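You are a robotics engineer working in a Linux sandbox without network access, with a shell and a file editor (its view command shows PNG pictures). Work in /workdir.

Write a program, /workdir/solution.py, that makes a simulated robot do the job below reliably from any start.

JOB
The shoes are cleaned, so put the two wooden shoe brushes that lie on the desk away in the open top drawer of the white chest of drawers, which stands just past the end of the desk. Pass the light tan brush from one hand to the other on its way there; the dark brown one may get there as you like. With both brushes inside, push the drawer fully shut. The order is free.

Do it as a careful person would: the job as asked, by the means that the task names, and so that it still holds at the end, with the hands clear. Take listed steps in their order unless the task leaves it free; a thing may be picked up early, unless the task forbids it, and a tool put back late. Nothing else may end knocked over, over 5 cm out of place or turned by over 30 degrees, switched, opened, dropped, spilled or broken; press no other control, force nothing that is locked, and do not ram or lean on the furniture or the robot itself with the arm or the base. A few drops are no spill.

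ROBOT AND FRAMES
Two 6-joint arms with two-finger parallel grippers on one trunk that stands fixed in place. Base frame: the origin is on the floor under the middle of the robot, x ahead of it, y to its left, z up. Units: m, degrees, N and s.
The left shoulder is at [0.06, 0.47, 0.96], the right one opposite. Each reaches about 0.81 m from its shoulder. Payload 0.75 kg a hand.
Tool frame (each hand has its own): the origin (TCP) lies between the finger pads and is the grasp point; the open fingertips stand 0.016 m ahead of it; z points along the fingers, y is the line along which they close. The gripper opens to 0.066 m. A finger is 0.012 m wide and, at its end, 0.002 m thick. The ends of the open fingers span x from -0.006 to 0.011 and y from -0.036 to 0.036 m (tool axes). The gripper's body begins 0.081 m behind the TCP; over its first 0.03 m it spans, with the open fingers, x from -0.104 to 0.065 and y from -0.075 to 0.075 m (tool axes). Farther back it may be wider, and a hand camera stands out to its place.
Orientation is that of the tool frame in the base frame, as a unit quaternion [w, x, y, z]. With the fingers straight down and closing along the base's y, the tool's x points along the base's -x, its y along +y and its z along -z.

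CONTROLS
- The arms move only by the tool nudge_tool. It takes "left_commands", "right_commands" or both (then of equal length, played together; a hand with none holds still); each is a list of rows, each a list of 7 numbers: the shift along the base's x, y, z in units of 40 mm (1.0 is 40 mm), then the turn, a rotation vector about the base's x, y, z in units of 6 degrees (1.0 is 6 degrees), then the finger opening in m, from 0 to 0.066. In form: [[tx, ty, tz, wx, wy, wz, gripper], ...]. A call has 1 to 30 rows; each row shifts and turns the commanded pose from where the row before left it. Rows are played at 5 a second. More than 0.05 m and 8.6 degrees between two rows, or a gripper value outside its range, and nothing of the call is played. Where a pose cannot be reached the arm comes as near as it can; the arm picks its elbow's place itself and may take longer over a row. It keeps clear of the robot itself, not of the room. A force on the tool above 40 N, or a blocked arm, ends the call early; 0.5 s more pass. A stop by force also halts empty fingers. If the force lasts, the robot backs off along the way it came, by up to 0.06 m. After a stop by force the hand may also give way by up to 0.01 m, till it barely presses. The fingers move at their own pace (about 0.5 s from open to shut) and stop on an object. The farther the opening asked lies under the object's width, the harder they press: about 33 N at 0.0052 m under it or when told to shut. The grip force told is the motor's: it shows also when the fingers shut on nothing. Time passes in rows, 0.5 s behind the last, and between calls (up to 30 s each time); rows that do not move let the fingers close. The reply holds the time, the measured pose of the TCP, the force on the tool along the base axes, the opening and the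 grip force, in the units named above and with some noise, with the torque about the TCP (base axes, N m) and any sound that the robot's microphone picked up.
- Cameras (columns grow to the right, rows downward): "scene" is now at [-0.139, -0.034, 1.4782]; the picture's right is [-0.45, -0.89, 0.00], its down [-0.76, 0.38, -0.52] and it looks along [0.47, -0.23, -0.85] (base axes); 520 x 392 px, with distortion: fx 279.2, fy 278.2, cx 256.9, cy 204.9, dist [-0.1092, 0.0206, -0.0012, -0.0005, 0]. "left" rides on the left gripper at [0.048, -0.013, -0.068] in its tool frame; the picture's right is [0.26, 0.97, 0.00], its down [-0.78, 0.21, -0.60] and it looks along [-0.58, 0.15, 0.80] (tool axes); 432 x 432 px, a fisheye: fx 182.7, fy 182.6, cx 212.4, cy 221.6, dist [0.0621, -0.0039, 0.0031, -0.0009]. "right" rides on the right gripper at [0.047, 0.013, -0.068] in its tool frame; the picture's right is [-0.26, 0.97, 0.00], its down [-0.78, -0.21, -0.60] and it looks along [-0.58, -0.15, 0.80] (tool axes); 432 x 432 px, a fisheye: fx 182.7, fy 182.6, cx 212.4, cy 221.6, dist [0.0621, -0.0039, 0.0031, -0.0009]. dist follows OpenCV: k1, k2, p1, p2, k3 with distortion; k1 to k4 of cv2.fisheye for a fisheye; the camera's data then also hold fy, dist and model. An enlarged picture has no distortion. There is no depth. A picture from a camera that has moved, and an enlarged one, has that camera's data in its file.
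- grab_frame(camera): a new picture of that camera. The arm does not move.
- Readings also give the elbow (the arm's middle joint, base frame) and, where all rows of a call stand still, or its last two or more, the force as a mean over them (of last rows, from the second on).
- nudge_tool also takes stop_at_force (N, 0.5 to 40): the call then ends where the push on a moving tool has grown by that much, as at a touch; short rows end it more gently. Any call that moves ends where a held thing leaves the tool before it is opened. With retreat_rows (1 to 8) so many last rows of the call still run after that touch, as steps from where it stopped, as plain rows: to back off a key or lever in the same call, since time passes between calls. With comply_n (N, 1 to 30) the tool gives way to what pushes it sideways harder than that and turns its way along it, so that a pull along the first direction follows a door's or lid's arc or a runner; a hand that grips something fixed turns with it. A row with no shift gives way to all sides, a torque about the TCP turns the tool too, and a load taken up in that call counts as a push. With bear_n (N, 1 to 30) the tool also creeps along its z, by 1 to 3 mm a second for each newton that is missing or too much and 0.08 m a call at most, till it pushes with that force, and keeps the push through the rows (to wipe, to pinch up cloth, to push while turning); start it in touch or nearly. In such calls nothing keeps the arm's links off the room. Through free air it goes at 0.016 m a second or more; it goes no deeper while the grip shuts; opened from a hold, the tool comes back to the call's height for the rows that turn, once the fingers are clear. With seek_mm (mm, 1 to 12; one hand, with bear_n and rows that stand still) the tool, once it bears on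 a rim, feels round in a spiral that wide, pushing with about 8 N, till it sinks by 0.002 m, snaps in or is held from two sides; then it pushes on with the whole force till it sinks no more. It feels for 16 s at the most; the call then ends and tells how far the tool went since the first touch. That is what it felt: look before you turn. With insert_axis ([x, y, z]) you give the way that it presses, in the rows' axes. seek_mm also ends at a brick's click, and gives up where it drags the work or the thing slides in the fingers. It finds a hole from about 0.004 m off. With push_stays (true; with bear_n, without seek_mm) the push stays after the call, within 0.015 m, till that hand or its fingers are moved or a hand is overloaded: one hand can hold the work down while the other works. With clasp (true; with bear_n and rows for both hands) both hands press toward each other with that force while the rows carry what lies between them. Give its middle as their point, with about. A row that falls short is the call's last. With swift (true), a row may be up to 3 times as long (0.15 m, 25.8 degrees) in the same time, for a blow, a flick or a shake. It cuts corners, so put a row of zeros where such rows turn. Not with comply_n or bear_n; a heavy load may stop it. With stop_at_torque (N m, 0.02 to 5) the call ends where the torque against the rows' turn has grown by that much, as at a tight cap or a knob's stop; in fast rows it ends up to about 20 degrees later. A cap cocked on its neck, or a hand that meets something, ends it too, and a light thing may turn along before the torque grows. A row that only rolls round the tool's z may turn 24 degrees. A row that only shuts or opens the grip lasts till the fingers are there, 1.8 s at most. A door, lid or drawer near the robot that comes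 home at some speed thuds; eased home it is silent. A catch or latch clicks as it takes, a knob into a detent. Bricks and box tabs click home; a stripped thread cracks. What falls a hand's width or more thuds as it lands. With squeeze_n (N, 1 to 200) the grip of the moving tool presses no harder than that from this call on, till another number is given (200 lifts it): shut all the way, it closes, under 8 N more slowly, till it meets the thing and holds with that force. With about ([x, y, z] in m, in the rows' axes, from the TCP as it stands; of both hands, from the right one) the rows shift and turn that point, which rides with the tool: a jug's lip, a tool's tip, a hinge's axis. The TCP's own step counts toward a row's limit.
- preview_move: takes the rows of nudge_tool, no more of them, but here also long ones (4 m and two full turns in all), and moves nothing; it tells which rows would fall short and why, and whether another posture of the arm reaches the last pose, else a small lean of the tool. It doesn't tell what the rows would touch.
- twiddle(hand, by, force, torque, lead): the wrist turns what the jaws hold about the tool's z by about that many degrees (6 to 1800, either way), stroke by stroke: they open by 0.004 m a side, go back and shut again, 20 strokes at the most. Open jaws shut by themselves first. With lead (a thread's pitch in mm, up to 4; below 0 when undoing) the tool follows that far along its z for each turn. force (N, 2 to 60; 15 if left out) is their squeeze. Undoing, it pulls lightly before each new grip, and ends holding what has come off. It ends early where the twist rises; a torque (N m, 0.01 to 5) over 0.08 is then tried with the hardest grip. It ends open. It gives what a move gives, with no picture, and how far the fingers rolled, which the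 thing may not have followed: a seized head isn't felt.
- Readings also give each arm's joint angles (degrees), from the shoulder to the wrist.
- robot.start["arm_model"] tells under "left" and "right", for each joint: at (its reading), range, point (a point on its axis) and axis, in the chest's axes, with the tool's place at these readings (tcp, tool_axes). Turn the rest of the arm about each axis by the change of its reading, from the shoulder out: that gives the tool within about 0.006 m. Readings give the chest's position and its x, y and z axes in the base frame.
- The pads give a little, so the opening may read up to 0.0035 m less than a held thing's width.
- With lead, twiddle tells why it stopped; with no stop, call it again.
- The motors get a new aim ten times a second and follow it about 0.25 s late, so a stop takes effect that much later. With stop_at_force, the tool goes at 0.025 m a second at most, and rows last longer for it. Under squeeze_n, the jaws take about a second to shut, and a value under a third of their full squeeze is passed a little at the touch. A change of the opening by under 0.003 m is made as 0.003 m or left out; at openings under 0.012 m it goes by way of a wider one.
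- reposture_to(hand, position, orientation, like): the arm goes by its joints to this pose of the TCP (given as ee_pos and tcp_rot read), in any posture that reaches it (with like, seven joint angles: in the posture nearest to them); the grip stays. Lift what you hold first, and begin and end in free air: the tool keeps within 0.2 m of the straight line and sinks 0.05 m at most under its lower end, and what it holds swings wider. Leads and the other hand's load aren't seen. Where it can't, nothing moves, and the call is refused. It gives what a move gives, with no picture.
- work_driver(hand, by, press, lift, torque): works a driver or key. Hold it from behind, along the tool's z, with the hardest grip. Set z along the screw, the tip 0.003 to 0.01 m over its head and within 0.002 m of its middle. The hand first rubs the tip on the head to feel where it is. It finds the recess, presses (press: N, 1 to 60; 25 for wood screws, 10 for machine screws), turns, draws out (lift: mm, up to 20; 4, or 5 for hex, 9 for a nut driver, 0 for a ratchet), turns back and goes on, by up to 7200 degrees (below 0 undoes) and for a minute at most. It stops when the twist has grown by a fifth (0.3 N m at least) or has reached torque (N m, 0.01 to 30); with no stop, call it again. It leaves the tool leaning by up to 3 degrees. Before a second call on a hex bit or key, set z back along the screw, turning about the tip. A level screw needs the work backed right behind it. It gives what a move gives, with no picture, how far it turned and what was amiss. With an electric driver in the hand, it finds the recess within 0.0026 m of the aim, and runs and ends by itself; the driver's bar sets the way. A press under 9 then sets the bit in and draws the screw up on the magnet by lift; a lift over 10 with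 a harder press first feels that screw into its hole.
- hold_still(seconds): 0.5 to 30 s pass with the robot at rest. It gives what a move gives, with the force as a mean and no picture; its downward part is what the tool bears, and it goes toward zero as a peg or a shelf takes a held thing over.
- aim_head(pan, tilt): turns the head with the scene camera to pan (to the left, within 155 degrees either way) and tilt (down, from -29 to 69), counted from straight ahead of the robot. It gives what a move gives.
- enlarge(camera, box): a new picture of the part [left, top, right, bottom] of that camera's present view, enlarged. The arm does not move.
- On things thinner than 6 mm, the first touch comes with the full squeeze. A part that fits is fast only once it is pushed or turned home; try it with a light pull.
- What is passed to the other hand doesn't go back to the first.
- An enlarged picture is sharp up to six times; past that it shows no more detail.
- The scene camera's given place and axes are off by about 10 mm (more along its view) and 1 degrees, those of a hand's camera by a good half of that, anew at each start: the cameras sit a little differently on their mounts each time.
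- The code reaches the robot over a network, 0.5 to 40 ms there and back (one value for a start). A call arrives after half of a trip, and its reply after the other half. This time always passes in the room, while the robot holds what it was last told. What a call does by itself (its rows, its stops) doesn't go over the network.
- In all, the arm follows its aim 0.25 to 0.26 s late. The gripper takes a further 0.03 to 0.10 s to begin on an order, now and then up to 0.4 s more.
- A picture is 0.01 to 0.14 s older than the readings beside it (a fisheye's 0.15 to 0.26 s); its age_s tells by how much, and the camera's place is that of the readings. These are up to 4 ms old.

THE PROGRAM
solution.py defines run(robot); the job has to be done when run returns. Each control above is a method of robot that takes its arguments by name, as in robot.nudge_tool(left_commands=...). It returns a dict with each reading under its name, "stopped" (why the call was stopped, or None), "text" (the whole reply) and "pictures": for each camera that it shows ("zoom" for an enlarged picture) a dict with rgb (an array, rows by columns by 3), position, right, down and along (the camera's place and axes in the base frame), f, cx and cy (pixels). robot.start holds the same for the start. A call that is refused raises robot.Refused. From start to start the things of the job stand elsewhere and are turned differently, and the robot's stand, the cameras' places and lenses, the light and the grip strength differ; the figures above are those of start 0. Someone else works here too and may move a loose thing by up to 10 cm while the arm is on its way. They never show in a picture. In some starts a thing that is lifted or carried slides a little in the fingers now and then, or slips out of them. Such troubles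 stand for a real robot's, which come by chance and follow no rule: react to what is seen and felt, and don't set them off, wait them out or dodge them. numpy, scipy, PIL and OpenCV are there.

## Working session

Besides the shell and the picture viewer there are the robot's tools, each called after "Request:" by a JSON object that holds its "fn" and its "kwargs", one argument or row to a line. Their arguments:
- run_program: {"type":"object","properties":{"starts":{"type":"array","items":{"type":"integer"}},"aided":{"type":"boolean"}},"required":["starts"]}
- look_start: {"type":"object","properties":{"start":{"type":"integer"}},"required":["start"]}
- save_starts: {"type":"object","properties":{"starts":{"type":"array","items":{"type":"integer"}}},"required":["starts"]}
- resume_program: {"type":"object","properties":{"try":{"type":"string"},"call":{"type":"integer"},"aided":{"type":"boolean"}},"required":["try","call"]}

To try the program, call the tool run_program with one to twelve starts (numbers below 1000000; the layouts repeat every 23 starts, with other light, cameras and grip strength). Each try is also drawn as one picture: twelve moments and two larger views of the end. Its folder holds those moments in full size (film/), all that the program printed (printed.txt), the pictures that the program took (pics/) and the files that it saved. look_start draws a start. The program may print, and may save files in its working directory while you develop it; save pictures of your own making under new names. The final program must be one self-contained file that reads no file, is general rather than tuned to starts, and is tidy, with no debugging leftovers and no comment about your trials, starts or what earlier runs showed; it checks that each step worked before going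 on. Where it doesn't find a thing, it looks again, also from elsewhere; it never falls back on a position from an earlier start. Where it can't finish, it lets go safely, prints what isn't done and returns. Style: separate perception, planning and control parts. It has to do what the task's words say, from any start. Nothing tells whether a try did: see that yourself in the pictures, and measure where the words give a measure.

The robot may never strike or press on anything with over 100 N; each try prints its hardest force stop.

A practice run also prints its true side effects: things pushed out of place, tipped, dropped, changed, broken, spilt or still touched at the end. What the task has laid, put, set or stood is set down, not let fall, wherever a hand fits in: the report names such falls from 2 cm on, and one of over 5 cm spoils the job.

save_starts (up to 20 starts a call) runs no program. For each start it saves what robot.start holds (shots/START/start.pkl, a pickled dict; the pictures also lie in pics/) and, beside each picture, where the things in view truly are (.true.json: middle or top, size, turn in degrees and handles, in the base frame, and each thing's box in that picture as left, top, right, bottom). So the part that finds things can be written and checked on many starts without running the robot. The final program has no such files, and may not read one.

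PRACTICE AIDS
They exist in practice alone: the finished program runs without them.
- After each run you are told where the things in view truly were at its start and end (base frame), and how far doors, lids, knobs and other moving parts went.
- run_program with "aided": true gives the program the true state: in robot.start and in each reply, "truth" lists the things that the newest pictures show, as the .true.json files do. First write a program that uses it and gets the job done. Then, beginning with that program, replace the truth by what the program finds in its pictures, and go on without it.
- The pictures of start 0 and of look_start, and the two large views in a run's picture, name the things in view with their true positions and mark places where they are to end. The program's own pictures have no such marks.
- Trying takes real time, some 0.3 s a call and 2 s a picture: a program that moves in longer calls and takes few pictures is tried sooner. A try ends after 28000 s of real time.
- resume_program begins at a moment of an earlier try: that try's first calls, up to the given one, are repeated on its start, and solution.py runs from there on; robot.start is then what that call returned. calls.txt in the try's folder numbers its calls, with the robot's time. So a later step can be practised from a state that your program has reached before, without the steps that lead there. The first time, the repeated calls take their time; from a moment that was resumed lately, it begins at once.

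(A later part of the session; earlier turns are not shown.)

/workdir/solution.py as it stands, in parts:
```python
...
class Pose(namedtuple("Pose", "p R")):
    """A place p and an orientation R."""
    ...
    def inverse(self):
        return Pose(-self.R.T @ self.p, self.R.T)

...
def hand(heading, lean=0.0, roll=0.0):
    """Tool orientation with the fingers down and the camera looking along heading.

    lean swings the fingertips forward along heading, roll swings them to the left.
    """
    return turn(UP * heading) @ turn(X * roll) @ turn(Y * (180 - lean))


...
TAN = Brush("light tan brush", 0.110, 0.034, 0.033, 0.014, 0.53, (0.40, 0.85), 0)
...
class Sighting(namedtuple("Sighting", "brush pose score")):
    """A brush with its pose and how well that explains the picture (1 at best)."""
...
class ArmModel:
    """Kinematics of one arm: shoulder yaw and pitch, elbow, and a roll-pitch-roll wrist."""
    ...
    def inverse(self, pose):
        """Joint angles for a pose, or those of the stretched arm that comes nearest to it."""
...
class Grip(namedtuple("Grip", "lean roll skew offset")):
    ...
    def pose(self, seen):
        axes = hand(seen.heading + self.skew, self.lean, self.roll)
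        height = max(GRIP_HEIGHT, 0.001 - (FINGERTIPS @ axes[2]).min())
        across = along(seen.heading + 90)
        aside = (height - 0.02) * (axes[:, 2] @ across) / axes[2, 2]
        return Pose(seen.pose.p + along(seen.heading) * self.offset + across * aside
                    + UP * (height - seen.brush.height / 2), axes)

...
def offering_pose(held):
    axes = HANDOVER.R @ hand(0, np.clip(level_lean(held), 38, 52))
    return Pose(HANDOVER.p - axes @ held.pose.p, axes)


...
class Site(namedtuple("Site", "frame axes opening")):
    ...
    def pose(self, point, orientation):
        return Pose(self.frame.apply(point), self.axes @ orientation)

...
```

```bash
cd /workdir && cat src/p3_act.py
```

```text
# =============================================================================
# Control
# =============================================================================

class Setback(Exception):
    """A step did not work; a fresh look and another try may mend it."""


class Blocked(Setback):
    """The robot ended a move early."""


class Rig:
    """The robot and its latest readings."""

    def __init__(self, robot):
        self.robot, self.readings = robot, robot.start

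    def call(self, control, **arguments):
        try:
            reply = getattr(self.robot, control)(**arguments)
        except self.robot.Refused as refusal:
            raise Setback(f"{control} was refused: {refusal}") from None
        if "left_ee_pos" in reply:
            self.readings = reply
        return reply

    def scene_views(self, pan, tilt):
        """The head's view in a direction, and then its quarters enlarged."""
        self.call("aim_head", pan=pan, tilt=tilt)
        self.call("hold_still", seconds=0.5)
        whole = View(self.call("grab_frame", camera="scene")["pictures"]["scene"])
        yield whole
        height, width = whole.grey.shape
        for left, top in itertools.product((0, 0.4), (0.35, 0.05)):
            box = [int(v) for v in (left * width, top * height, (left + 0.6) * width - 1, (top + 0.6) * height)]
            yield View(self.call("enlarge", camera="scene", box=box)["pictures"]["zoom"])


class Arm:
    """One arm with its gripper and camera."""

    def __init__(self, rig, side):
        self.rig, self.side, self.model = rig, side, ArmModel(side)
        self.aim = self.pose  # the commanded pose, which the soft joints trail
        self.width = OPEN
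        self.held = None  # the brush in the fingers, in the tool frame
        self.picked_from = None  # where that brush lay, and the lean it was taken with
        self.finger_pictures = []
        self.mount_shift = np.zeros(3)

    @property
    def pose(self):
        w, x, y, z = self.rig.readings[self.side + "_tcp_rot"]
        return Pose(np.array(self.rig.readings[self.side + "_ee_pos"], float),
                    Rotation.from_quat([x, y, z, w]).as_matrix())

    @property
    def opening(self):
        return self.rig.readings[self.side + "_opening"]

    @property
    def grips_something(self):
        return self.width == 0 and self.opening > 0.008

    def look(self):
        """A picture of the hand camera, whose place is corrected by the look of the fingers."""
        self.rig.call("hold_still", seconds=0.5)
        view = View(self.rig.call("grab_frame", camera=self.side)["pictures"][self.side])
        if self.opening > OPEN - 0.0006 and len(self.finger_pictures) < 3:
            self.finger_pictures.append(view.grey)
            mount = self.pose.inverse() @ view.pose
            self.mount_shift = mount_error(view, mount, np.max(self.finger_pictures, axis=0))
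        view.pose = view.pose.shifted(self.pose.R @ self.mount_shift)
        return view

    def follow(self, poses, step=0.035, keep_lead=False, **options):
        """Move through poses. keep_lead aims beyond them by as much as the arm now trails."""
        if keep_lead:
            lead = np.clip(self.aim.p - self.pose.p, -0.018, 0.018)
            twist = turn(np.clip(turn_vector(self.aim.R @ self.pose.R.T), -5, 5))
            poses = [Pose(pose.p + lead, twist @ pose.R) for pose in poses]
        rows = []
        for a, b in zip([self.aim] + poses, poses):
            shift, swing = b.p - a.p, turn_vector(b.R @ a.R.T)
            count = int(max(np.linalg.norm(shift) / step, np.linalg.norm(swing) / 8)) + 1
            rows += [[*(shift / count / 0.04), *(swing / count / 6), self.width]] * count
        for first in range(0, len(rows), 30):
            commands = {self.side + "_commands": np.array(rows[first:first + 30]).tolist()}
            stopped = self.rig.call("nudge_tool", **commands, **options)["stopped"]
            if stopped:
                self.aim = self.pose
                raise Blocked(stopped)
        self.aim = poses[-1]

    def travel(self, goal):
        self.follow(self.model.path(self.pose, goal), step=0.045)

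    def steer(self, goal, step=0.015, tolerance=0.0025, corrections=2):
        """Move straight to goal and work off what the arm falls short by."""
        self.follow([goal], step, keep_lead=True)
        for _ in range(corrections):
            if np.linalg.norm(self.pose.p - goal.p) < tolerance:
                break
            self.follow([goal], step, keep_lead=True)

    def rise(self, z=CARRY_Z):
        """Go up as straight as the arm's length allows."""
        start = self.pose
        if start.p[2] < z - 0.02:
            heights = np.linspace(start.p[2], z, 2 + int((z - start.p[2]) / 0.025))[1:]
            self.follow([self.model.drawn_in(start.at_height(height)) for height in heights], step=0.03)

    def park(self):
        self.rise()
        if np.linalg.norm(self.pose.p - self.model.home.p) > 0.03:
            self.travel(self.model.home)

    def fingers(self, width):
        self.width = width
        self.follow([self.aim, self.aim])
        for _ in range(3):
            closing = self.rig.readings[self.side + "_grasp_force"] < 5
            if not (closing if width == 0 else abs(self.opening - width) > 0.004):
                break
            self.follow([self.aim])

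    def release(self):
        self.held = None
        self.fingers(OPEN)

    def check_hold(self):
        """Make sure that the brush is still in the fingers, and see how it sits there."""
        view = self.look()
        if not self.grips_something:
            raise Setback(f"the {self.held.brush.name} has slipped from the {self.side} hand")
        self.held = find_held(view, self.pose, self.held) or self.held
        return view

    def lay_down(self, spot, axes, lean):
        """Set the held brush down at spot, let go of it and rise."""
        path = laying_path(self.held, spot, axes, lean)
        self.steer(self.model.drawn_in(path[0].at_height(self.pose.p[2])), tolerance=0.004)
        self.follow([path[0].shifted(UP * 0.03)], step=0.018)
        self.steer(path[0].shifted(UP * 0.014), step=0.012, tolerance=0.004, corrections=1)
        try:
            self.follow(path, step=0.008, keep_lead=True)
            if self.pose.p[2] > path[-1].p[2] + 0.004:
                self.follow([self.pose.shifted(UP * -0.004)], keep_lead=True)
        except Blocked:
            if self.pose.p[2] > path[-1].p[2] + 0.025:
                raise
        self.release()
        self.rise(0.95)


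def on_desk(point):
    return 0.25 < point[0] < 1.05 and abs(point[1]) < 0.95


class Job:
    """The steps of the job, each of which checks its own outcome."""

    def __init__(self, robot):
        self.rig = Rig(robot)
        self.left, self.right = Arm(self.rig, "left"), Arm(self.rig, "right")
        self.site = None
        self.last_seen = {}  # brush name -> place on the desk
        self.stowed = {}  # brush name -> x in the drawer
        self.handled = set()  # names of the brushes that may have tumbled
        self.passed = False
        self.shut = False

    # ---- finding things ----

    def locate_chest(self):
        for pan, tilt in ((-62, 45), (-80, 50), (-45, 45)):
            view = next(self.rig.scene_views(pan, tilt))
            beside_robot = Chest(Pose(np.array([0.1, -0.9, 0.0]), np.eye(3)), 0.2, 0)
            chest = find_chest(view, beside_robot, (0.22, 0.2, 0.12), 0.65)
            if chest:
                axes = turn(UP * heading_of(chest.pose.R[:, 0]))
                self.site = Site(Pose(chest.pose.apply(UP * FRONT_TOP) * FLAT, axes), axes, chest.opening)
                return
        raise Setback("the chest of drawers was not found")

    def sight_chest(self, view, reach, least_quality):
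        """Correct the chest's place by a view of the right hand; tell whether it showed."""
        chest = find_chest(view, self.site.expected_from(self.right.pose), reach, least_quality)
        if chest:
            self.site = self.site.corrected(chest, self.right.pose)
        return chest is not None

    def measure_drawer(self, reach):
        for x in (0.22, 0.17, 0.27):
            self.right.travel(self.site.lookout(x))
            if self.sight_chest(self.right.look(), reach, 0.7):
                return
        raise Setback("the drawer does not show where it was expected")

    def spot_on_desk(self, view, brush, near=None, within=0.3):
        def plausible(point):
            return on_desk(point) and (near is None or np.linalg.norm((point - near) * FLAT) < within)

        seen = find_lying(view, brush._replace(roll=0), DESK_Z, plausible, brush.name in self.handled)
        if seen:
            self.last_seen[brush.name] = seen.pose.p
        return seen

    def search_desk(self, brush):
        """Look over the desk with the head, and then with the hands."""
        self.right.park()
        self.left.park()
        for pan, tilt in ((0, 42), (30, 45), (-30, 45)):
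            for view in self.rig.scene_views(pan, tilt):
                if self.spot_on_desk(view, brush):
                    return
        for arm in (self.left, self.right):
            for heading in (-25, 5, 35):
                outward = along(heading if arm is self.right else -heading)
                arm.travel(survey_pose(arm.model, arm.model.shoulder + 0.6 * outward).shifted(UP * 0.06))
                if self.spot_on_desk(arm.look(), brush):
                    return
            arm.park()
        raise Setback(f"the {brush.name} is not to be seen on the desk")

    def spot_in_drawer(self, brush, lookouts):
        """Look for a brush in the drawer and note where it lies."""
        for x in lookouts:
            self.right.travel(self.site.lookout(x))
            seen = find_lying(self.right.look(), brush, BOX_FLOOR, self.site.holds, True)
            if seen and seen.pose.p[2] < BOX_FLOOR + 0.06:
                self.stowed[brush.name] = self.site.place_of(seen.pose.p)[0]
                return True
        return False

    # ---- the drawer ----

    def make_room(self):
        """Draw the drawer out a little more, so that the hand passes freely in front of the top."""
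        self.measure_drawer((0.06, 0.06, 0.025))
        pull = self.site.extra_pull()
        if pull < 0.008:
            return
        arm = self.right
        pinch = self.site.pose((0.26, self.site.opening - FRONT_THICK / 2, FRONT_TOP - 0.005), hand(0))
        arm.travel(pinch.shifted(UP * 0.08))
        arm.steer(pinch.shifted(UP * 0.035), tolerance=0.005, corrections=1)
        arm.steer(pinch, tolerance=0.004, corrections=1)
        arm.fingers(0)
        if not 0.012 < arm.opening < 0.036:
            raise Setback("the fingers missed the drawer's front")
        start = arm.pose
        arm.steer(start.shifted(self.site.frame.R @ Y * pull), step=0.008, tolerance=0.004, corrections=1)
        self.site = self.site._replace(opening=self.site.opening + (arm.pose.p - start.p) @ self.site.frame.R @ Y)
        arm.fingers(OPEN)
        arm.rise()
        self.measure_drawer((0.02, 0.03, 0.02))

    def shut_drawer(self):
        """Push the front with the fingertips until it goes no farther."""
        arm, tips, pushing = self.right, 0.013, hand(-90, 45)

        def front_at(opening, z=0.79):
            return self.site.pose((0.29, opening + tips, z), pushing)

        arm.travel(front_at(self.site.opening + 0.045, CARRY_Z))
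        self.sight_chest(arm.look(), (0.025, 0.04, 0.01), 0.6)
        arm.fingers(0)
        arm.follow([front_at(self.site.opening + 0.045)])
        arm.steer(front_at(self.site.opening + 0.02), tolerance=0.005, corrections=1)
        arm.steer(front_at(0.03), corrections=0)
        for _ in range(8):
            before = self.site.place_of(arm.pose.p)[1]
            try:
                arm.follow([front_at(min(before - tips, 0) - 0.012)], step=0.0025, stop_at_force=14)
            except Blocked:
                if before - self.site.place_of(arm.pose.p)[1] < 0.002:
                    break
        left_open = self.site.place_of(arm.pose.p)[1] - tips
        print('shut at', round(left_open, 4))
        arm.follow([front_at(left_open + 0.05), front_at(left_open + 0.09, CARRY_Z)])
        arm.fingers(OPEN)
        if left_open > 0.018:
            self.site = self.site._replace(opening=left_open)
            raise Setback("the drawer stopped short")
        self.shut = True

    # ---- picking up ----

    def survey(self, brush):
        """Find the brush on the desk with the camera of the hand that is to take it."""
        for _ in range(2):
            if brush.name not in self.last_seen:
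                self.search_desk(brush)
            place = self.last_seen.pop(brush.name)
            on_the_left = np.linalg.norm((place - self.right.model.shoulder) * FLAT) > 0.8
            left_first = not self.passed if brush is TAN else on_the_left
            arm, other = (self.left, self.right) if left_first else (self.right, self.left)
            other.park()
            arm.travel(survey_pose(arm.model, place))
            seen = self.spot_on_desk(arm.look(), brush, place)
            if seen:
                return arm, seen
        raise Setback(f"the hand camera does not show the {brush.name}")

    def straddle(self, arm, seen, grip):
        """Bring the open fingers down round the brush, steering by the hand camera."""
        arm.travel(arm.model.drawn_in(grip.pose(seen).shifted(UP * 0.07)))
        for height, tolerance in ((None, 0.015), (0.036, 0.003)):
            for _ in range(4):
                if height:
                    arm.steer(grip.pose(seen).shifted(UP * height))
                now = self.spot_on_desk(arm.look(), seen.brush, seen.pose.p, 0.2)
                now = now and now.facing(seen.pose.R[:, 0])
                if not now or np.linalg.norm(now.pose.p - seen.pose.p) > 0.04 \
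                        or abs(wrap(now.heading - seen.heading)) > 15:
                    raise Setback(f"the {seen.brush.name} is no longer where it was")
                seen, goal = now, grip.pose(now)
                if not grip.is_possible(arm.model, seen, 20):
                    raise Setback(f"the {seen.brush.name} lies too far off for this grip")
                if abs((goal.p - arm.pose.p) @ along(seen.heading + 90)) < tolerance:
                    break
                if not height:
                    arm.steer(arm.model.drawn_in(goal.shifted(UP * 0.06)), corrections=1)
        if grip.opening < OPEN:
            arm.fingers(grip.opening)
        arm.steer(grip.pose(seen), step=0.01, corrections=2 if grip.is_square else 1)
        now = find_near(arm.look(), seen, 0.005, 3)
        if not now or np.linalg.norm(now.pose.p - seen.pose.p) > 0.02:
            raise Setback(f"the {seen.brush.name} is not between the fingers")
        aside = along(seen.heading + 90) * ((grip.pose(now).p - arm.pose.p) @ along(seen.heading + 90))
        if np.linalg.norm(aside) > 0.004:
            arm.steer(arm.pose.shifted(aside), corrections=1)
        return now

    def turn_on_desk(self, arm, seen, grip):
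        """Turn a brush on the spot so that it can be gripped squarely."""
        seen = self.straddle(arm, seen, grip)
        self.handled.add(seen.brush.name)
        arm.fingers(0)
        try:
            path = turning_path(arm.model, seen, arm.pose)
            if path and arm.grips_something:
                arm.follow(path, step=0.008)
                arm.steer(path[-1].shifted(UP * -0.011), step=0.005, corrections=1)
        finally:
            arm.fingers(grip.opening)
        arm.rise()
        arm.fingers(OPEN)

    def pick(self, brush):
        for _ in range(4):
            arm, seen = self.survey(brush)
            plan = square_grip(arm.model, seen, to_pass=arm is self.left)
            print('plan', brush.name[:4], arm.side, seen.pose.p.round(3), round(seen.heading), seen.brush.roll, plan and plan[1][:3])
            if plan:
                break
            plan = turning_grip(arm.model, seen)
            print('turn', plan and plan[1][:3])
            if not plan:
                raise Setback(f"the {brush.name} lies out of reach")
            self.turn_on_desk(arm, *plan)
        else:
            raise Setback(f"the {brush.name} could not be turned into reach")
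        seen = self.straddle(arm, *plan)
        self.handled.add(brush.name)
        arm.fingers(0)
        if not brush.height - 0.008 < arm.opening < brush.width + 0.004:
            arm.release()
            raise Setback(f"the fingers did not close squarely on the {brush.name}")
        arm.held = squarely_held(arm.pose, seen)
        arm.picked_from = (seen, plan[1].lean)
        arm.rise()
        arm.check_hold()
        if not is_deep_in_fingers(arm.held) or (arm is self.left and not is_fit_to_pass(arm.held, 68)):
            self.put_back(arm)
            raise Setback(f"the {brush.name} has slid in the fingers")

    def put_back(self, arm):
        """Set the held brush down on the desk where it was taken."""
        seen, lean = arm.picked_from
        spot = Pose(seen.pose.p, turn(UP * seen.heading))
        arm.travel(arm.model.drawn_in(laying_path(arm.held, spot, spot.R, lean)[0].at_height(CARRY_Z)))
        arm.check_hold()
        arm.lay_down(spot, spot.R, lean)

    # ---- passing and stowing ----

    def pass_to_right(self):
        giver, taker = self.left, self.right
        taker.park()
        giver.travel(offering_pose(giver.held))
        giver.check_hold()
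        seen = giver.held._replace(pose=giver.pose @ giver.held.pose)

        def beside(ahead, above):
            return taking_pose(seen).shifted(seen.pose.R @ (X * ahead + UP * above))

        def offered(spread, swing):
            now = find_near(taker.look(), seen, spread, swing)
            if not giver.grips_something:
                raise Setback(f"the {seen.brush.name} has slipped from the left hand")
            if not now:
                raise Setback(f"the right hand does not see the {seen.brush.name}")
            return now

        if not is_fit_to_pass(giver.held, 90):
            raise Setback(f"the {seen.brush.name} hangs too steeply to be passed")
        taker.travel(beside(0.055, 0.055))
        seen = offered(0.02, 8)
        for ahead, above in ((0.02, 0.032), (0, 0)):
            for _ in range(4):
                taker.steer(beside(ahead, above), step=0.012)
                seen = offered(0.01, 6)
                error = (beside(ahead, above).p - taker.pose.p) @ seen.pose.R
                if (np.abs(error) < (0.005, 0.003, 0.004)).all():
                    break
        taker.fingers(0)
        if not seen.brush.height - 0.008 < taker.opening < seen.brush.width + 0.004:
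            raise Setback(f"the right hand did not close squarely on the {seen.brush.name}")
        taker.held, taker.picked_from = squarely_held(taker.pose, seen), None
        self.passed = self.passed or seen.brush.name == TAN.name
        giver.release()
        giver.follow([giver.pose.shifted(-0.08 * along(seen.heading))], step=0.02)

    def stow(self, brush):
        arm = self.right
        x = free_slot(self.stowed.values())

        def laying():
            spot = Pose(self.site.frame.apply((x, self.site.gap_y, BOX_FLOOR + brush.height / 2)), self.site.frame.R)
            return spot, self.site.axes, np.clip(level_lean(arm.held), -10, 10)

        arm.travel(laying_path(arm.held, *laying())[0].at_height(0.94))
        self.sight_chest(arm.check_hold(), (0.001, 0.025, 0.002), 0.45)
        arm.lay_down(*laying())
        if not self.spot_in_drawer(brush, (x, x + 0.06, x - 0.06)):
            raise Setback(f"the {brush.name} does not show in the drawer")

    def put_away(self, brush):
        if not (self.left.held or self.right.held):
            may_have_fallen_in = brush.name not in self.last_seen and brush.name in self.handled
            if may_have_fallen_in and self.spot_in_drawer(brush, (0.22, 0.05)):
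                return
            self.pick(brush)
        if self.left.held:
            self.pass_to_right()
        self.last_seen.pop(brush.name, None)
        self.stow(brush)

    # ---- the whole job ----

    def recover(self):
        """After a setback, free the hands of all but a brush that the right one holds."""
        for arm in (self.right, self.left):
            if not (arm.held and arm.grips_something):
                arm.release()
        if self.left.held and np.linalg.norm(self.left.pose.p - self.right.pose.p) < 0.2:
            self.right.follow([self.right.pose.shifted(HANDOVER.R @ X * 0.06 + UP * 0.05)], step=0.02)
        self.right.rise()
        self.left.rise()
        if self.left.held:
            self.put_back(self.left)

    def persist(self, step, tries, *arguments):
        """Try a step until it works; tell whether it did."""
        for attempt in range(tries):
            try:
                if attempt:
                    self.recover()
                step(*arguments)
                return True
            except Setback as setback:
                print(f"Setback: {setback}")
        return False

    def let_go(self):
        """Leave the hands empty and clear."""
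        self.recover()
        if self.right.held and self.right.picked_from:
            self.put_back(self.right)
        elif self.right.held:
            self.stow(self.right.held.brush)
        self.right.park()
        self.left.park()

    def carry_out(self):
        self.persist(self.let_go, 2)
        if self.persist(self.locate_chest, 2) and self.persist(self.make_room, 3):
            for brush in (DARK, TAN):
                if not self.persist(self.put_away, 8, brush):
                    self.persist(self.let_go, 2)
            if len(self.stowed) == 2:
                self.persist(self.shut_drawer, 3)
        self.persist(self.let_go, 2)

    def undone(self):
        missing = [f"the {brush.name} is not in the drawer" for brush in (DARK, TAN) if brush.name not in self.stowed]
        if not self.passed:
            missing.append(f"the {TAN.name} was not passed from hand to hand")
        if not self.shut:
            missing.append("the drawer is not shut")
        return missing


def run(robot):
    job = Job(robot)
    job.carry_out()
    undone = job.undone()
    print("Not done: " + "; ".join(undone) + "." if undone else "Both brushes are in the drawer and it is shut.")
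```

```bash
cd /workdir && cat src/p1_see.py
```

```text
# =============================================================================
# Perception
# =============================================================================
DESK_Z = 0.75

# block is the wood's thickness; roll tells how the brush lies (0: on its bristles).
Brush = namedtuple("Brush", "name length width height block hue hue_range roll")
DARK = Brush("dark brown brush", 0.120, 0.040, 0.036, 0.014, 0.30, (0.19, 0.40), 0)
TAN = Brush("light tan brush", 0.110, 0.034, 0.033, 0.014, 0.53, (0.40, 0.85), 0)
FLOOR_HUE = 0.13


class View:
    """One picture with its camera model."""

    def __init__(self, picture):
        self.rgb = picture["rgb"]
        axes = np.column_stack([picture["right"], picture["down"], picture["along"]])
        self.pose = Pose(np.array(picture["position"], float), Rotation.from_matrix(axes).as_matrix())
        self.f = np.array([picture["f"], picture.get("fy", picture["f"])], float)
        self.centre = np.array([picture["cx"], picture["cy"]], float)
        self.fisheye = picture.get("model") == "fisheye"
        self.dist = np.array(picture.get("dist", np.zeros(5)), float)
        self.colours = self._white_balanced()
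        self.grey = self.colours.mean(axis=2)

    def _white_balanced(self):
        image = self.rgb.astype(np.float32)
        pixels = image[::3, ::3].reshape(-1, 3)
        high, low = pixels.max(axis=1), pixels.min(axis=1)
        white = pixels[(low > 100) & (high < 250) & (high - low < 0.25 * high)]
        if len(white) > 50:
            image /= np.median(white / white.mean(axis=1, keepdims=True), axis=0)
        return image

    def _bent(self, angle):
        return angle * np.polyval([*self.dist[3::-1], 1.0], angle**2)

    def pixels_of(self, local):
        """Pixels of points given in the camera's own frame."""
        xy, depth = local[..., :2], local[..., 2:]
        if self.fisheye:
            radius = np.linalg.norm(xy, axis=-1, keepdims=True) + 1e-12
            return xy / radius * self._bent(np.arctan2(radius, depth)) * self.f + self.centre
        xy = xy / np.maximum(depth, 1e-6)
        r2 = np.minimum((xy**2).sum(axis=-1, keepdims=True), 2.5)
        return xy * (1 + self.dist[0] * r2 + self.dist[1] * r2**2) * self.f + self.centre

    def project(self, points):
        return self.pixels_of((np.asarray(points) - self.pose.p) @ self.pose.R)

    def rays(self, pixels):
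        seen = (np.asarray(pixels, float) - self.centre) / self.f
        bent = np.linalg.norm(seen, axis=-1, keepdims=True) + 1e-12
        true = bent.copy()
        for _ in range(10):
            if self.fisheye:
                true *= bent / self._bent(true)
            else:
                true = bent / (1 + self.dist[0] * true**2 + self.dist[1] * true**4)
        angle = true if self.fisheye else np.arctan(true)
        return np.concatenate([seen / bent * np.sin(angle), np.cos(angle)], axis=-1) @ self.pose.R.T

    def on_level(self, pixels, z):
        """Where the pixels' rays meet the height z (far off for rays that don't)."""
        rays = self.rays(pixels)
        return self.pose.p + rays * (z - self.pose.p[2]) / np.minimum(rays[..., 2:], -0.02)

    def shows(self, pixels, margin=2):
        size = np.array(self.grey.shape[::-1])
        inside = ((pixels >= margin) & (pixels < size - 1 - margin)).all(axis=-1)
        if self.fisheye:
            inside &= np.linalg.norm(pixels - self.centre, axis=-1) < 208 - margin
        return inside


def sample(image, pixels):
    return map_coordinates(image, [pixels[..., 1], pixels[..., 0]], order=1, mode="nearest")


def dots_along(segments, spacing):
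    """Points on line segments, with each point's direction and segment number."""
    points, directions, numbers = [], [], []
    for number, (a, b) in enumerate(segments):
        a, b = np.array(a, float), np.array(b, float)
        count = max(3, int(np.linalg.norm(b - a) / spacing))
        points += [a + (b - a) * (k + 0.5) / count for k in range(count)]
        directions += [unit(b - a)] * count
        numbers += [number] * count
    return np.array(points), np.array(directions), np.array(numbers)


def edge_normals(project, points, directions):
    """Pixels of edge points, and unit normals that point to the edges' left in the picture."""
    pixels = project(points)
    tangent = unit(project(points + directions * 1e-4) - pixels + 1e-12)
    return pixels, np.stack([tangent[..., 1], -tangent[..., 0]], axis=-1)


def strongest_steps(image, pixels, normals, reach):
    """Along each normal, the pixel where the image rises most steeply, and by how much."""
    offsets = np.arange(-reach, reach + 0.01, 0.25)
    probes = pixels[:, None] + normals[:, None] * offsets[:, None]
    rise = sample(image, probes + normals[:, None]) - sample(image, probes - normals[:, None])
    return pixels + normals * offsets[rise.argmax(axis=1), None], rise.max(axis=1)


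# ---- the hand cameras' true places ------------------------------------------

def finger_outline():
    """Edges of the open fingers in the tool frame, each with the finger on its right."""
    edges = np.array([[(0.0124, 0.0430, -0.0045), (0.0083, 0.0358, 0.0140)],
                      [(0.0072, 0.0330, 0.0160), (-0.0011, 0.0330, 0.0160)],
                      [(-0.0031, 0.0333, 0.0120), (-0.0176, 0.0369, -0.0310)]])
    return dots_along([*(edges * [1, -1, 1]), *edges[:, ::-1]], 0.0025)[:2]


def mount_error(view, mount, brightest):
    """How far a hand camera sits from its given mount (tool frame), judged by the fingers.

    brightest is the pixelwise maximum of pictures taken with open fingers.
    """
    points, directions = finger_outline()

    def project(p):
        return view.pixels_of((p - mount.p) @ mount.R)

    _, normals = edge_normals(project, points, directions)
    bright = cv2.GaussianBlur(np.clip((brightest - 70) / 60, 0, 1), (0, 0), 1.5)
    shifts = np.array(list(itertools.product(np.arange(-0.0175, 0.018, 0.0025), repeat=3)))
    pixels = project(points - shifts[:, None])
    contrast = sample(bright, pixels + 3 * normals) - sample(bright, pixels - 3 * normals)
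    shift = shifts[contrast.mean(axis=1).argmax()]
    for reach in (5, 3):
        pixels, normals = edge_normals(project, points - shift, directions)
        found, rise = strongest_steps(brightest, pixels, normals, reach)
        clear = rise > 20
        shift = least_squares(
            lambda s: np.append(((project(points - s) - found) * normals).sum(axis=1) * clear, s / 0.005),
            shift, loss="soft_l1", f_scale=0.7, x_scale=0.001).x
    return shift


# ---- brushes ----------------------------------------------------------------
# A brush's frame lies in its middle, with x along it and z up from what it lay on.

class Sighting(namedtuple("Sighting", "brush pose score")):
    """A brush with its pose and how well that explains the picture (1 at best)."""

    @property
    def heading(self):
        return heading_of(self.pose.R[:, 0])

    def facing(self, direction):
        """The same brush, described with its x axis towards direction."""
        if self.pose.R[:, 0] @ direction >= 0:
            return self
        return Sighting(self.brush._replace(roll=-self.brush.roll),
                        Pose(self.pose.p, self.pose.R @ turn(UP * 180)), self.score)


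def brush_boxes(brush):
    """Middle and half size of the wooden block and of the bristles of an upright brush."""
    block = np.array([brush.length, brush.width, brush.block]) / 2
    bristles = np.array([brush.length - 0.008, brush.width - 0.006, brush.height - brush.block]) / 2
    return (UP * bristles[2], block), (-UP * block[2], bristles)


def brush_shape(brush):
    """Points round the rounded wooden block, and round the whole brush."""
    radius = 0.006
    (back, block), (belly, bristles) = brush_boxes(brush)
    signs = np.array(list(itertools.product((-1, 1), repeat=3)))
    ball = unit([d for d in itertools.product((0, 0.5, 1), repeat=3) if max(d) == 1]) * radius
    wood = back + (signs[:, None] * (block - radius + ball)).reshape(-1, 3)
    whole = np.vstack([wood, belly + signs * bristles])
    return wood @ turn(X * -brush.roll), whole @ turn(X * -brush.roll)


def outside_by(rays, points):
    """The angle by which each ray passes outside the outline of points (negative: inside)."""
    points = unit(points)
    middle = unit(points.mean(axis=0))
    right = unit(np.cross(middle, np.eye(3)[np.abs(middle).argmin()]))
    flat = points @ np.column_stack([right, np.cross(middle, right)])
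    flat = (1000 * flat / np.maximum(points @ middle, 0.02)[:, None]).astype(np.float32)
    corners = points[cv2.convexHull(flat, returnPoints=False)[:, 0]]
    normals = unit(np.cross(corners, np.roll(corners, 1, axis=0)) + 1e-15)
    return (rays @ normals.T).max(axis=1)


def is_black(view, pixels):
    """Whether pixels show something black, such as a finger, that may hide other things."""
    red, blue = sample(view.colours[..., 0], pixels), sample(view.colours[..., 2], pixels)
    return (red < 95) & (red - blue < 22)


class Patch:
    """A patch of wood colour in a view, with the rays through its rim."""

    def __init__(self, view, mask):
        self.view, self.mask = view, mask
        self.pixels = np.argwhere(mask)[:, ::-1].astype(float)
        contours = [c[:, 0] for c in cv2.findContours(mask, cv2.RETR_EXTERNAL, cv2.CHAIN_APPROX_NONE)[0]]
        tangent = np.vstack([np.roll(c, -3, axis=0) - np.roll(c, 3, axis=0) for c in contours])
        every = max(1, len(tangent) // 150)
        outward = unit(np.column_stack([-tangent[:, 1], tangent[:, 0]])[::every] + 1e-9)
        rim = np.vstack(contours)[::every] + 1.2 * outward
        self.rim = view.rays(rim)
        within, beyond = rim - 3 * outward, rim + 4 * outward
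        step = sum(np.abs(sample(plane, beyond) - sample(plane, within)) for plane in cv2.split(view.colours))
        self.rim_is_edge = view.shows(beyond) & ~is_black(view, beyond) & (step > 36)

    def agreement(self, brush, pose):
        """How well the picture shows wood and bristles where the brush has them (0 to 1)."""
        view, upright = self.view, Pose(pose.p, pose.R @ turn(X * brush.roll))
        grid = np.array(list(itertools.product(np.linspace(-0.44, 0.44, 14), *[np.linspace(-0.36, 0.36, 5)] * 2)))
        points = grid * [brush.length, brush.width, brush.height]
        eye = upright.inverse().apply(view.pose.p)
        depths = []
        for middle, half in brush_boxes(brush):
            crossings = np.sort([(middle + side * half - eye) / (points - eye + 1e-9) for side in (-1, 1)], axis=0)
            enter, leave = crossings[0].max(axis=1), crossings[1].min(axis=1)
            depths.append(np.where(enter < leave, enter, np.inf))
        pixels = view.project(upright.apply(points))
        lit = np.percentile(view.colours[..., 0][self.mask > 0], 70)
        dim = sample(view.colours[..., 0], pixels) < 0.62 * lit
        wood = sample(self.mask.astype(np.float32), pixels) > 0.5
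        as_block = np.where(dim, np.where(wood, 0.8, 0.5), wood)
        as_bristles = np.where(dim, 0.9, 0.3)
        return np.where(view.shows(pixels), np.where(depths[0] <= depths[1], as_block, as_bristles), 0.5).mean()


def wood_patches(view, brush, slack=0.0):
    """Patches of the brush's colour, the largest first; slack widens the range of hues."""
    def tint(blur):
        red, green, blue = cv2.split(cv2.GaussianBlur(view.colours, (0, 0), blur))
        return red - blue, (green - blue) / np.maximum(red - blue, 1), (red - blue) / np.maximum(red, 1)

    chroma, hue, saturation = tint(0.9)
    wood = chroma * np.clip((hue - FLOOR_HUE) / (brush.hue - FLOOR_HUE), 0, 1)
    nearby = cv2.dilate(cv2.blur(wood, (3, 3)), np.ones((7, 7), np.uint8))
    mask = (wood > np.maximum(0.45 * nearby, 12)) & (saturation > 0.16) & (hue < 0.95)
    mask &= tint(1.5)[1] > FLOOR_HUE + 0.38 * (brush.hue - FLOOR_HUE)
    mask = cv2.morphologyEx(mask.astype(np.uint8), cv2.MORPH_OPEN, np.ones((3, 3), np.uint8))
    _, labels, stats, _ = cv2.connectedComponentsWithStats(mask, connectivity=4)
    low, high = brush.hue_range
    patches = []
    for label in 1 + np.argsort(-stats[1:, cv2.CC_STAT_AREA])[:20]:
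        part = labels == label
        if (part.sum() >= 40 and low - slack < np.percentile(hue[part], 60) < high + slack
                and np.percentile(saturation[part], 75) > 0.3):
            patches.append(Patch(view, part.astype(np.uint8)))
    return patches


def fit_brush(patch, brush, guess, axes, shift_spread, turn_spread, pivot=None):
    """The pose near guess whose outline matches the patch.

    The spreads tell how far the pose may differ from guess, along axes and about them at pivot.
    """
    view = patch.view
    block, whole = brush_shape(brush)
    pivot = guess.p if pivot is None else pivot
    spread = np.concatenate([shift_spread, turn_spread])
    scale = np.minimum(spread, [0.01] * 3 + [10] * 3)

    def pose_at(x):
        shift, swing = axes @ (x * scale)[:3], turn(axes @ (x * scale)[3:])
        return Pose(pivot + shift + swing @ (guess.p - pivot), swing @ guess.R)

    def misses(x):
        pose = pose_at(x).shifted(-view.pose.p)
        off_block = outside_by(patch.rim, pose.apply(block))
        outside = np.maximum(outside_by(patch.rim, pose.apply(whole)), 0) + 0.025 * np.maximum(off_block, 0)
        return (outside + np.minimum(off_block, 0) * np.where(patch.rim_is_edge, 1.0, 0.03)) * view.f[0]

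    def residuals(x, tolerance):
        miss = misses(x) / tolerance
        return np.append(np.sign(miss) * np.sqrt(np.log1p(miss**2) * 40 / len(miss)), x * scale / spread)

    x = np.zeros(6)
    for tolerance in (8.0, 1.5):
        result = least_squares(residuals, x, args=(tolerance,), max_nfev=25, ftol=1e-3, xtol=1e-3)
        x = result.x
    pose = pose_at(x)
    score = (np.abs(misses(x)) < 3).mean() * patch.agreement(brush, pose) - result.cost / 100
    return Sighting(brush, pose, score)


def find_lying(view, brush, level, plausible, tumbled):
    """The brush lying at the height level, at a plausible place, or None.

    A brush that has tumbled may also lie on its side or back.
    """
    sightings = []
    for patch in wood_patches(view, brush):
        spots = view.on_level(patch.pixels[::3], level + 0.75 * brush.height)
        _, sizes, axes = np.linalg.svd(spots - spots.mean(axis=0), full_matrices=False)
        middle = np.percentile(spots @ axes.T, (2, 98), axis=0).mean(axis=0) @ axes
        if not plausible(middle) or not 0.35 < sizes[0] * np.sqrt(12 / len(spots)) / brush.length < 2.2:
            continue
        guess = Pose(middle, turn(UP * heading_of(axes[0]))).at_height(level + brush.height / 2)
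        for roll in (0, 90, -90, 180) if tumbled else (0,):
            seen = fit_brush(patch, brush._replace(roll=roll), guess, np.eye(3), (1, 1, 0.01), (3, 3, 360))
            sightings.append(seen._replace(score=seen.score - (0.01 if roll else 0)))
    return best_of(sightings, 0.5)


def patch_near(view, brush, pose, angle):
    """All wood that shows within an angle of where the brush is expected, or None."""
    whole = pose.apply(brush_shape(brush)[1]) - view.pose.p
    near = [patch for patch in wood_patches(view, brush, slack=0.06)
            if np.median(outside_by(patch.rim, whole)) < np.radians(angle)]
    masks = [patch.mask for patch in near if len(patch.pixels) > 0.1 * len(near[0].pixels)]
    return Patch(view, np.max(masks, axis=0)) if masks else None


def find_near(view, expected, shift_spread, turn_spread):
    """The brush close to an expected sighting, or None."""
    patch = patch_near(view, expected.brush, expected.pose, 20)
    if patch is None:
        return None
    seen = fit_brush(patch, expected.brush, expected.pose, np.eye(3), [shift_spread] * 3, [turn_spread] * 3)
    return best_of([seen], 0.4)


def find_held(view, tool, held):
    """The brush between the fingers (tool frame), or None; it may have slid or swung there."""
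    patch = patch_near(view, held.brush, tool @ held.pose, 35)
    if patch is None:
        return None
    sightings = []
    for swing in (0, 30, -30, 60, -60, 90, -90):
        guess = tool @ Pose(np.zeros(3), turn(Y * swing)) @ held.pose
        seen = fit_brush(patch, held.brush, guess, tool.R, (0.006, 0.003, 0.006), (4, 15, 4), tool.p)
        sightings.append(Sighting(seen.brush, tool.inverse() @ seen.pose, seen.score - abs(swing) / 1000))
        if swing == 0 and seen.score > 0.8:
            break
    return best_of(sightings, 0.4)


def best_of(sightings, least_score):
    return max((s for s in sightings if s.score > least_score), key=lambda s: s.score, default=None)


# ---- the chest of drawers ---------------------------------------------------
# Its frame lies on the floor under the middle of the shut drawer's face, and y
# is the way the drawer opens.
FRONT_HALF, FRONT_THICK, FRONT_LOW, FRONT_TOP = 0.389, 0.018, 0.666, 0.820
BOX_HALF, BOX_WALL, BOX_FLOOR, BOX_TOP = 0.3435, 0.013, 0.692, 0.795
TOP_HALF, TOP_EDGE, TOP_LOW, TOP_Z = 0.404, 0.010, 0.828, 0.846

Chest = namedtuple("Chest", "pose opening quality")


def chest_edges(eye, opening):
    """Edges of the carcass and of the drawer (as if shut), each with its bright face on its left."""
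    def top_face(x0, x1, y0, y1, z):
        corners = [(x0, y0, z), (x1, y0, z), (x1, y1, z), (x0, y1, z)]
        return list(zip(corners, corners[1:] + corners[:1]))

    carcass = top_face(-TOP_HALF, TOP_HALF, -0.15, TOP_EDGE, TOP_Z)[1:]
    if eye[1] > TOP_EDGE:
        carcass[1] = ((TOP_HALF, TOP_EDGE, TOP_LOW), (-TOP_HALF, TOP_EDGE, TOP_LOW))
    drawer = top_face(-FRONT_HALF, FRONT_HALF, -FRONT_THICK, 0, FRONT_TOP)
    if eye[1] > opening:
        corners = [(FRONT_HALF, 0, FRONT_TOP), (FRONT_HALF, 0, FRONT_LOW),
                   (-FRONT_HALF, 0, FRONT_LOW), (-FRONT_HALF, 0, FRONT_TOP)]
        drawer[2:3] = zip(corners, corners[1:])
    for x in (BOX_HALF, -BOX_HALF - BOX_WALL):
        drawer += top_face(x, x + BOX_WALL, 0.02 - opening, -0.045, BOX_TOP)[1::2]
    return carcass, drawer


def evenly_seen(view, pose, segments):
    """Points of the segments that lie a few pixels apart in the view, with their directions."""
    points, directions, _ = dots_along(segments, 0.002)
    pixels = view.project(pose.apply(points))
    walked = np.cumsum(np.minimum(np.linalg.norm(np.diff(pixels, axis=0, prepend=pixels[:1]), axis=1), 5))
    keep = (np.diff(walked // 5, prepend=-1) > 0) & view.shows(pixels, -40)
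    return points[keep], directions[keep]


def edge_scores(view, image, pose, edges, shifts):
    """How well the edges match the image when they are moved by each of the shifts."""
    points, directions = pose.apply(edges[0]), edges[1] @ pose.R.T
    _, normals = edge_normals(view.project, points, directions)
    pixels = view.project(points + shifts[..., None, :] @ pose.R.T)
    rise = sample(image, pixels + 2 * normals) - sample(image, pixels - 2 * normals)
    weights = np.where(np.abs(edges[1][:, 0]) > 0.5, 1.0, 2.0)
    return (np.tanh(rise / 0.06) * view.shows(pixels)) @ weights


def search_chest(view, guess, reach, step):
    """The best match of the chest's edges on a grid; reach is for x, y and the opening."""
    image = cv2.GaussianBlur(np.log(view.grey + 60), (0, 0), 1.5)
    carcass, drawer = chest_edges(guess.pose.inverse().apply(view.pose.p), guess.opening)
    pulled = guess.pose @ Pose(Y * guess.opening, np.eye(3))
    carcass, drawer = evenly_seen(view, guess.pose, carcass), evenly_seen(view, pulled, drawer)
    xs, ys = (np.arange(-round(r / step), round(r / step) + 1) * step for r in reach[:2])
    shifts = xs[:, None, None] * X + ys[None, :, None] * Y
    pulls = ys[None, :] - ys[:, None]
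    allowed = (np.abs(pulls) <= reach[2]) & (guess.opening + pulls > -step)
    pivot = view.pose.p if view.fisheye else pulled.p
    best = None
    for yaw in range(-8, 9, 2):
        swing = Pose(pivot - turn(UP * yaw) @ pivot, turn(UP * yaw))
        scores = (edge_scores(view, image, swing @ guess.pose, carcass, shifts)[:, :, None]
                  + edge_scores(view, image, swing @ pulled, drawer, shifts)[:, None, :])
        i, j, k = np.unravel_index(np.where(allowed, scores, -np.inf).argmax(), scores.shape)
        if best is None or scores[i, j, k] > best.quality:
            best = Chest(swing @ guess.pose @ Pose(shifts[i, j], np.eye(3)),
                         guess.opening + pulls[j, k], scores[i, j, k])
    return best


def fit_chest(view, guess, reach):
    """Refine a chest that is already within a few pixels; quality is the share of edges found."""
    image = cv2.GaussianBlur(np.log(view.grey + 60), (0, 0), 0.8)
    carcass, drawer = chest_edges(guess.pose.inverse().apply(view.pose.p), guess.opening)
    carcass = evenly_seen(view, guess.pose, carcass)
    drawer = evenly_seen(view, guess.pose @ Pose(Y * guess.opening, np.eye(3)), drawer)
    points, directions = (np.vstack(pair) for pair in zip(carcass, drawer))
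    slides = (np.arange(len(points)) >= len(carcass[0]))[:, None] * Y
    tilt = 3.0 if view.fisheye else 1.0
    spread = np.array([min(reach[0], 0.02), 0.02, 0.003, tilt, tilt, 4.0, min(reach[2], 0.01)])

    def chest_at(x):
        shift, swing, pull = np.split(x * spread, [3, 6])
        moved = Pose(view.pose.p + shift - turn(swing) @ view.pose.p, turn(swing))
        return Chest(moved @ guess.pose, guess.opening + pull[0], 0)

    def project(p, x):
        chest = chest_at(x)
        return view.project(chest.pose.apply(p + slides * chest.opening))

    x = np.zeros(7)
    for span in (6, 4, 2.5, 2.5):
        pixels, normals = edge_normals(lambda p: project(p, x), points, directions)
        found, rise = strongest_steps(image, pixels, normals, span)
        open_to_view = view.shows(pixels, 6) & ~is_black(view, pixels + 2 * normals)
        weight = open_to_view * np.clip((rise - 0.01) / 0.03, 0, 1) * ~is_black(view, found - 3 * normals)

        def misses(x):
            return ((project(points, x) - found) * normals).sum(axis=1)

        def residuals(x):
            miss = misses(x) / (0.4 * span)
            return np.append(0.7 * weight * np.sign(miss) * np.sqrt(np.log1p(miss**2)), x)

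        x = least_squares(residuals, x, max_nfev=10).x
    matched = open_to_view & (rise > 0.015) & (np.abs(misses(x)) < 1.5)
    return chest_at(x)._replace(quality=matched.sum() / max(open_to_view.sum(), 60))


def find_chest(view, guess, reach, least_quality):
    """The chest within reach (x, y, opening) of a guess, or None."""
    chest = fit_chest(view, search_chest(view, guess, reach, 0.004 if view.fisheye else 0.008), reach)
    return chest if chest.quality >= least_quality else None
```

```bash
cd /workdir && cat src/p9_dev.py t2.py ev.py lg.py data.py; ls runs
```

```text
class _Logged:
    def __init__(self, robot):
        self._r = robot; self.start = robot.start; self.Refused = robot.Refused; self.log = [('start:', robot.start)]
    def __getattr__(self, name):
        def f(**kw):
            import sys
            fr = sys._getframe(1); names = []
            while fr and len(names) < 9:
                names.append(fr.f_code.co_name); fr = fr.f_back
            r = getattr(self._r, name)(**kw)
            names = [n for n in names if n not in ('call', 'follow', 'persist', 'carry_out', 'run', '<module>', 'put_away')]
            e = dict(r); e['kw'] = kw
            self.log.append((name + ':' + '<'.join(names[:3]), e)); return r
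        return f
_run = run
def run(robot):
    import pickle
    L = _Logged(robot)
    def spy(name):
        fn = globals()[name]
        def g(*a, **k):
            out = fn(*a, **k)
            L.log[-1][1].setdefault('found', []).append((name, None if out is None else (tuple(out.pose), tuple(out.brush) if hasattr(out, 'brush') else out.opening, out[2]), tuple(a[0].pose)))
            return out
        globals()[name] = g
    for n in ('find_lying', 'find_near', 'find_held', 'find_chest'): spy(n)
    try: _run(L)
    finally: pickle.dump(L.log, open('log.pkl', 'wb'))
from solution import *
import pickle,json,glob,time,sys
sys.path.insert(0,'dev'); import base
m=ArmModel('right'); k=base.Kin('right'); P=Pose(np.array([0.5,-0.3,0.8]),hand(30,20,10)); print(m.inverse(P),k.ik(*P)[0],m.forward(m.inverse(P)).p, np.abs(m.forward(m.inverse(P)).R-P.R).max())
print(np.abs(hand(30,20,10)-base.rot(UP,30)@base.rot(X,10)@base.rot(Y,-20)@base.DOWN).max())
for i in range(1,23):
    T={}
    for f in glob.glob(f'shots/{i}/pics/*.true.json'):
        j=json.load(open(f)); j=j if isinstance(j,list) else j.get('things',j)
        for t in j:
            if 'brush' in t['name']: T[t['name'][:5]]=t
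    out=[]
    for n,side,b in (('horse','right',DARK),('crepe','left',TAN)):
        m=ArmModel(side); s=Sighting(b,Pose(np.array(T[n]['centre']),turn(UP*T[n]['yaw'])),1); t0=time.time()
        p=square_grip(m,s,side=='left')
        if p: out.append(f'{n} {p[1][:3]} q {m.inverse(p[1].pose(p[0])).round()[2:]}')
        else:
            p=turning_grip(m,s); out.append(f'{n} TURN {p and p[1][:3]} {p and len(turning_path(m,p[0],p[1].pose(p[0])))*5-5} {time.time()-t0:.2f}s')
    print(i,' | '.join(out))
import sys,glob,pickle,time
exec(open('src/p0_head.py').read()+open('src/p1_see.py').read())
from data import shots; from mont import mont
def tool_pose(rd,side):
    q=rd[side+'_tcp_rot']; return Pose(np.array(rd[side+'_ee_pos'],float),Rotation.from_quat([*q[1:],q[0]]).as_matrix())
def load(run):
    S=shots(run)
    for s in S: s['view']=View(s['pic'])
    for side in ('left','right'):
        P=[s for s in S if s['cam']==side and s['read'][side+'_opening']>0.0655]
        if not P: continue
        T=tool_pose(P[0]['read'],side); d=mount_error(P[0]['view'],T.inverse()@P[0]['view'].pose,np.max([s['view'].grey for s in P],axis=0))
        for s in S:
            if s['cam']==side: s['tool']=tool_pose(s['read'],side); s['view'].pose=s['view'].pose.shifted(s['tool'].R@d); s['d']=d
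    return S
def draw(view,brush,pose,im=None,col=(0,255,0)):
    if im is None: im=view.rgb[...,::-1].copy()
    for pts,c in zip(brush_shape(brush)[1::-1],((255,0,255),col)):
        P=pose.apply(pts)-view.pose.p; U=unit(P); m=unit(U.mean(0)); r=unit(np.cross(m,np.eye(3)[np.abs(m).argmin()]))
        fl=U@np.column_stack([r,np.cross(m,r)])/np.maximum(U@m,0.02)[:,None]; h=cv2.convexHull((fl*1000).astype(np.float32),returnPoints=False)[:,0]
        L=np.concatenate([np.linspace(P[a],P[b],8) for a,b in zip(h,np.roll(h,-1))])+view.pose.p
        cv2.polylines(im,[np.round(view.project(L)*16).astype(np.int32)],True,c,1,cv2.LINE_AA,4)
    return im
NAME={'horse':(DARK,'horsehair buffing brush'),'crepe':(TAN,'crepe suede brush')}

def draw_chest(view,ch,im=None,sc=1):
    if im is None: im=cv2.resize(view.rgb[...,::-1],None,fx=sc,fy=sc,interpolation=cv2.INTER_CUBIC)
    c,d=chest_edges(ch.pose.inverse().apply(view.pose.p),ch.opening)
    for seg,pose,col in((c,ch.pose,(255,0,0)),(d,ch.pose@Pose(Y*ch.opening,np.eye(3)),(0,160,0))):
        for u in view.project(pose.apply(evenly_seen(view,pose,seg)[0])): cv2.circle(im,tuple(np.round(((u+.5)*sc-.5)*16).astype(int)),14,col,-1,cv2.LINE_AA,4)
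    return im
def true_chest(s):
    t=s['truth']['top chest drawer']; o=[x for x in s['truth'].values() if 'now' in x and 'top chest' in x['name']]
    return t,o
import sys,pickle,cv2,numpy as np
from mont import mont
def pics(run,pat=None):
    out=[]
    for t,r in pickle.load(open(run+'/log.pkl','rb')):
        if t=='start': continue
        for c,p in r.get('pictures',{}).items():
            if pat is None or any(x in t for x in pat.split(',')):
                im=p['rgb'][...,::-1].copy(); cv2.putText(im,t.split(':')[1],(2,12),0,0.45,(0,255,0),1); out.append(im)
    return out
if __name__=='__main__':
    ims=[]
    for run in sys.argv[4:]: ims+=pics(run,sys.argv[3] or None)
    mont(ims,int(sys.argv[1]),'v/a.png',float(sys.argv[2]))
import glob,pickle,numpy as np
def shots(run):
    """all pictures of a run with readings and truth at that time"""
    out=[]; last=None; known={}
    for tag,r in pickle.load(open(run+'/log.pkl','rb')):
        if 'left_ee_pos' in r: last=r
        for t in r.get('truth',[]): known[t['name']]=t
        fresh={t['name']:t for t in r.get('truth',[])}
        for c,p in r.get('pictures',{}).items():
            out.append(dict(run=run,tag=tag.split(':')[-1],cam=c,pic=p,read=last,truth=dict(known),fresh=fresh))
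    return out
002_start1
004_start3
005_start3
006_start3
007_start16
007_start3
007_start32
007_start7
008_start3
009_start0
009_start12
009_start14
009_start16
009_start19
009_start29
009_start32
009_start8
010_start0
```

```bash
cd /workdir && python3 t2.py; python3 - <<'E'
from solution import *
m=ArmModel('left')
for lean in (25,30,35,40,45,52):
    held=Sighting(TAN,Pose(np.array([0,0,0.]),hand(0,lean).T),1)
    held=held._replace(pose=Pose(held.pose.R@np.array([0.033,0,-0.0065]),held.pose.R))
    print(lean, m.inverse(offering_pose(held)).round())
E
```

```text
[ 15.16339581  28.7080432  105.57615745  28.02814379  31.46992535
 -35.31348019] [ 15.16339581  28.7080432  105.57615745  28.02814379  31.46992535
 -35.31348019] [ 0.5 -0.3  0.8] 1.1102230246251565e-16
1.6653345369377348e-16
1 horse (30, 0, 0) q [ 41. -31.  65.  80.] | crepe (40, 0, 0) q [ 66. -42.  71. 116.]
2 horse (0, 0, 0) q [98. -0. 48. 89.] | crepe (40, 0, 0) q [ 71. -50.  51.  99.]
3 horse (0, 0, 0) q [43. -0. 75. 53.] | crepe (40, 0, 0) q [ 102.   70.   33. -112.]
4 horse (25, 0, 0) q [ 42. -22.  58.  57.] | crepe (40, 0, 0) q [ 54.  44.  47. -78.]
5 horse (0, 0, 0) q [ 35.   0.  79. -81.] | crepe (40, 0, 0) q [ 75. -52.  36.  85.]
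6 horse (0, 0, 0) q [77. -0. 58.  9.] | crepe (40, 0, 0) q [100. -65.  38. 114.]
7 horse (0, 0, 0) q [76. -0. 59.  2.] | crepe (40, 0, 0) q [ 82. -44.  66. 125.]
8 horse (25, 0, 0) q [ 55.  17.  47. -41.] | crepe (40, 0, 0) q [ 60. -32.  28.  47.]
9 horse (0, 0, 0) q [ 75.   0.  59. -61.] | crepe (35, 0, 0) q [ 89. -24.  14.  31.]
10 horse (20, 0, 0) q [54. -8. 50. 23.] | crepe (40, 0, 0) q [  51.   43.   71. -104.]
11 horse (20, 0, 0) q [ 51. -11.  52.  32.] | crepe (45, 0, 0) q [ 112. -139.   16.  150.]
12 horse TURN (35, -15, -10) 65 0.08s | crepe (40, 0, 0) q [  68.   43.   69. -115.]
13 horse (15, 0, 0) q [59. -9. 54. 34.] | crepe (45, 0, 5) q [ 117.  146.   18. -157.]
14 horse (15, 0, 0) q [ 47.  11.  61. -43.] | crepe TURN (30, -15, -5) 65 0.04s
15 horse TURN (30, 10, 10) 75 0.05s | crepe (40, 0, 0) q [ 89. -56.  46. 110.]
16 horse (0, 0, 0) q [68. -0. 63.  7.] | crepe (40, 0, 0) q [  59.   41.   76. -116.]
17 horse (0, 0, 0) q [53. -0. 70. 82.] | crepe (40, 0, 0) q [ 65. -49.  45.  87.]
18 horse (0, 0, 0) q [ 48.   0.  73. -30.] | crepe (40, 0, 0) q [  55.   41.   76. -113.]
19 horse (25, 0, 0) q [ 51. -16.  49.  39.] | crepe TURN (30, 25, 5) 75 0.11s
20 horse (15, 0, 0) q [ 40.  14.  69. -63.] | crepe TURN (25, 5, 5) 75 0.02s
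21 horse (5, 0, 0) q [ 46.   4.  70. -48.] | crepe (40, 0, 0) q [  86.   47.   62. -123.]
22 horse (20, 0, 0) q [51.  0. 50. -1.] | crepe (40, 0, 0) q [ 77. -53.  46.  99.]
25 [-59.  35.  73.  -1.  34.   2.]
30 [-59.  35.  73.  -1.  34.   2.]
35 [-59.  35.  72.  -1.  35.   2.]
40 [-59.  34.  74.  -1.  32.   2.]
45 [-59.  32.  80.  -2.  23.   3.]
52 [-59.  31.  86.  -5.  11.   5.]
```

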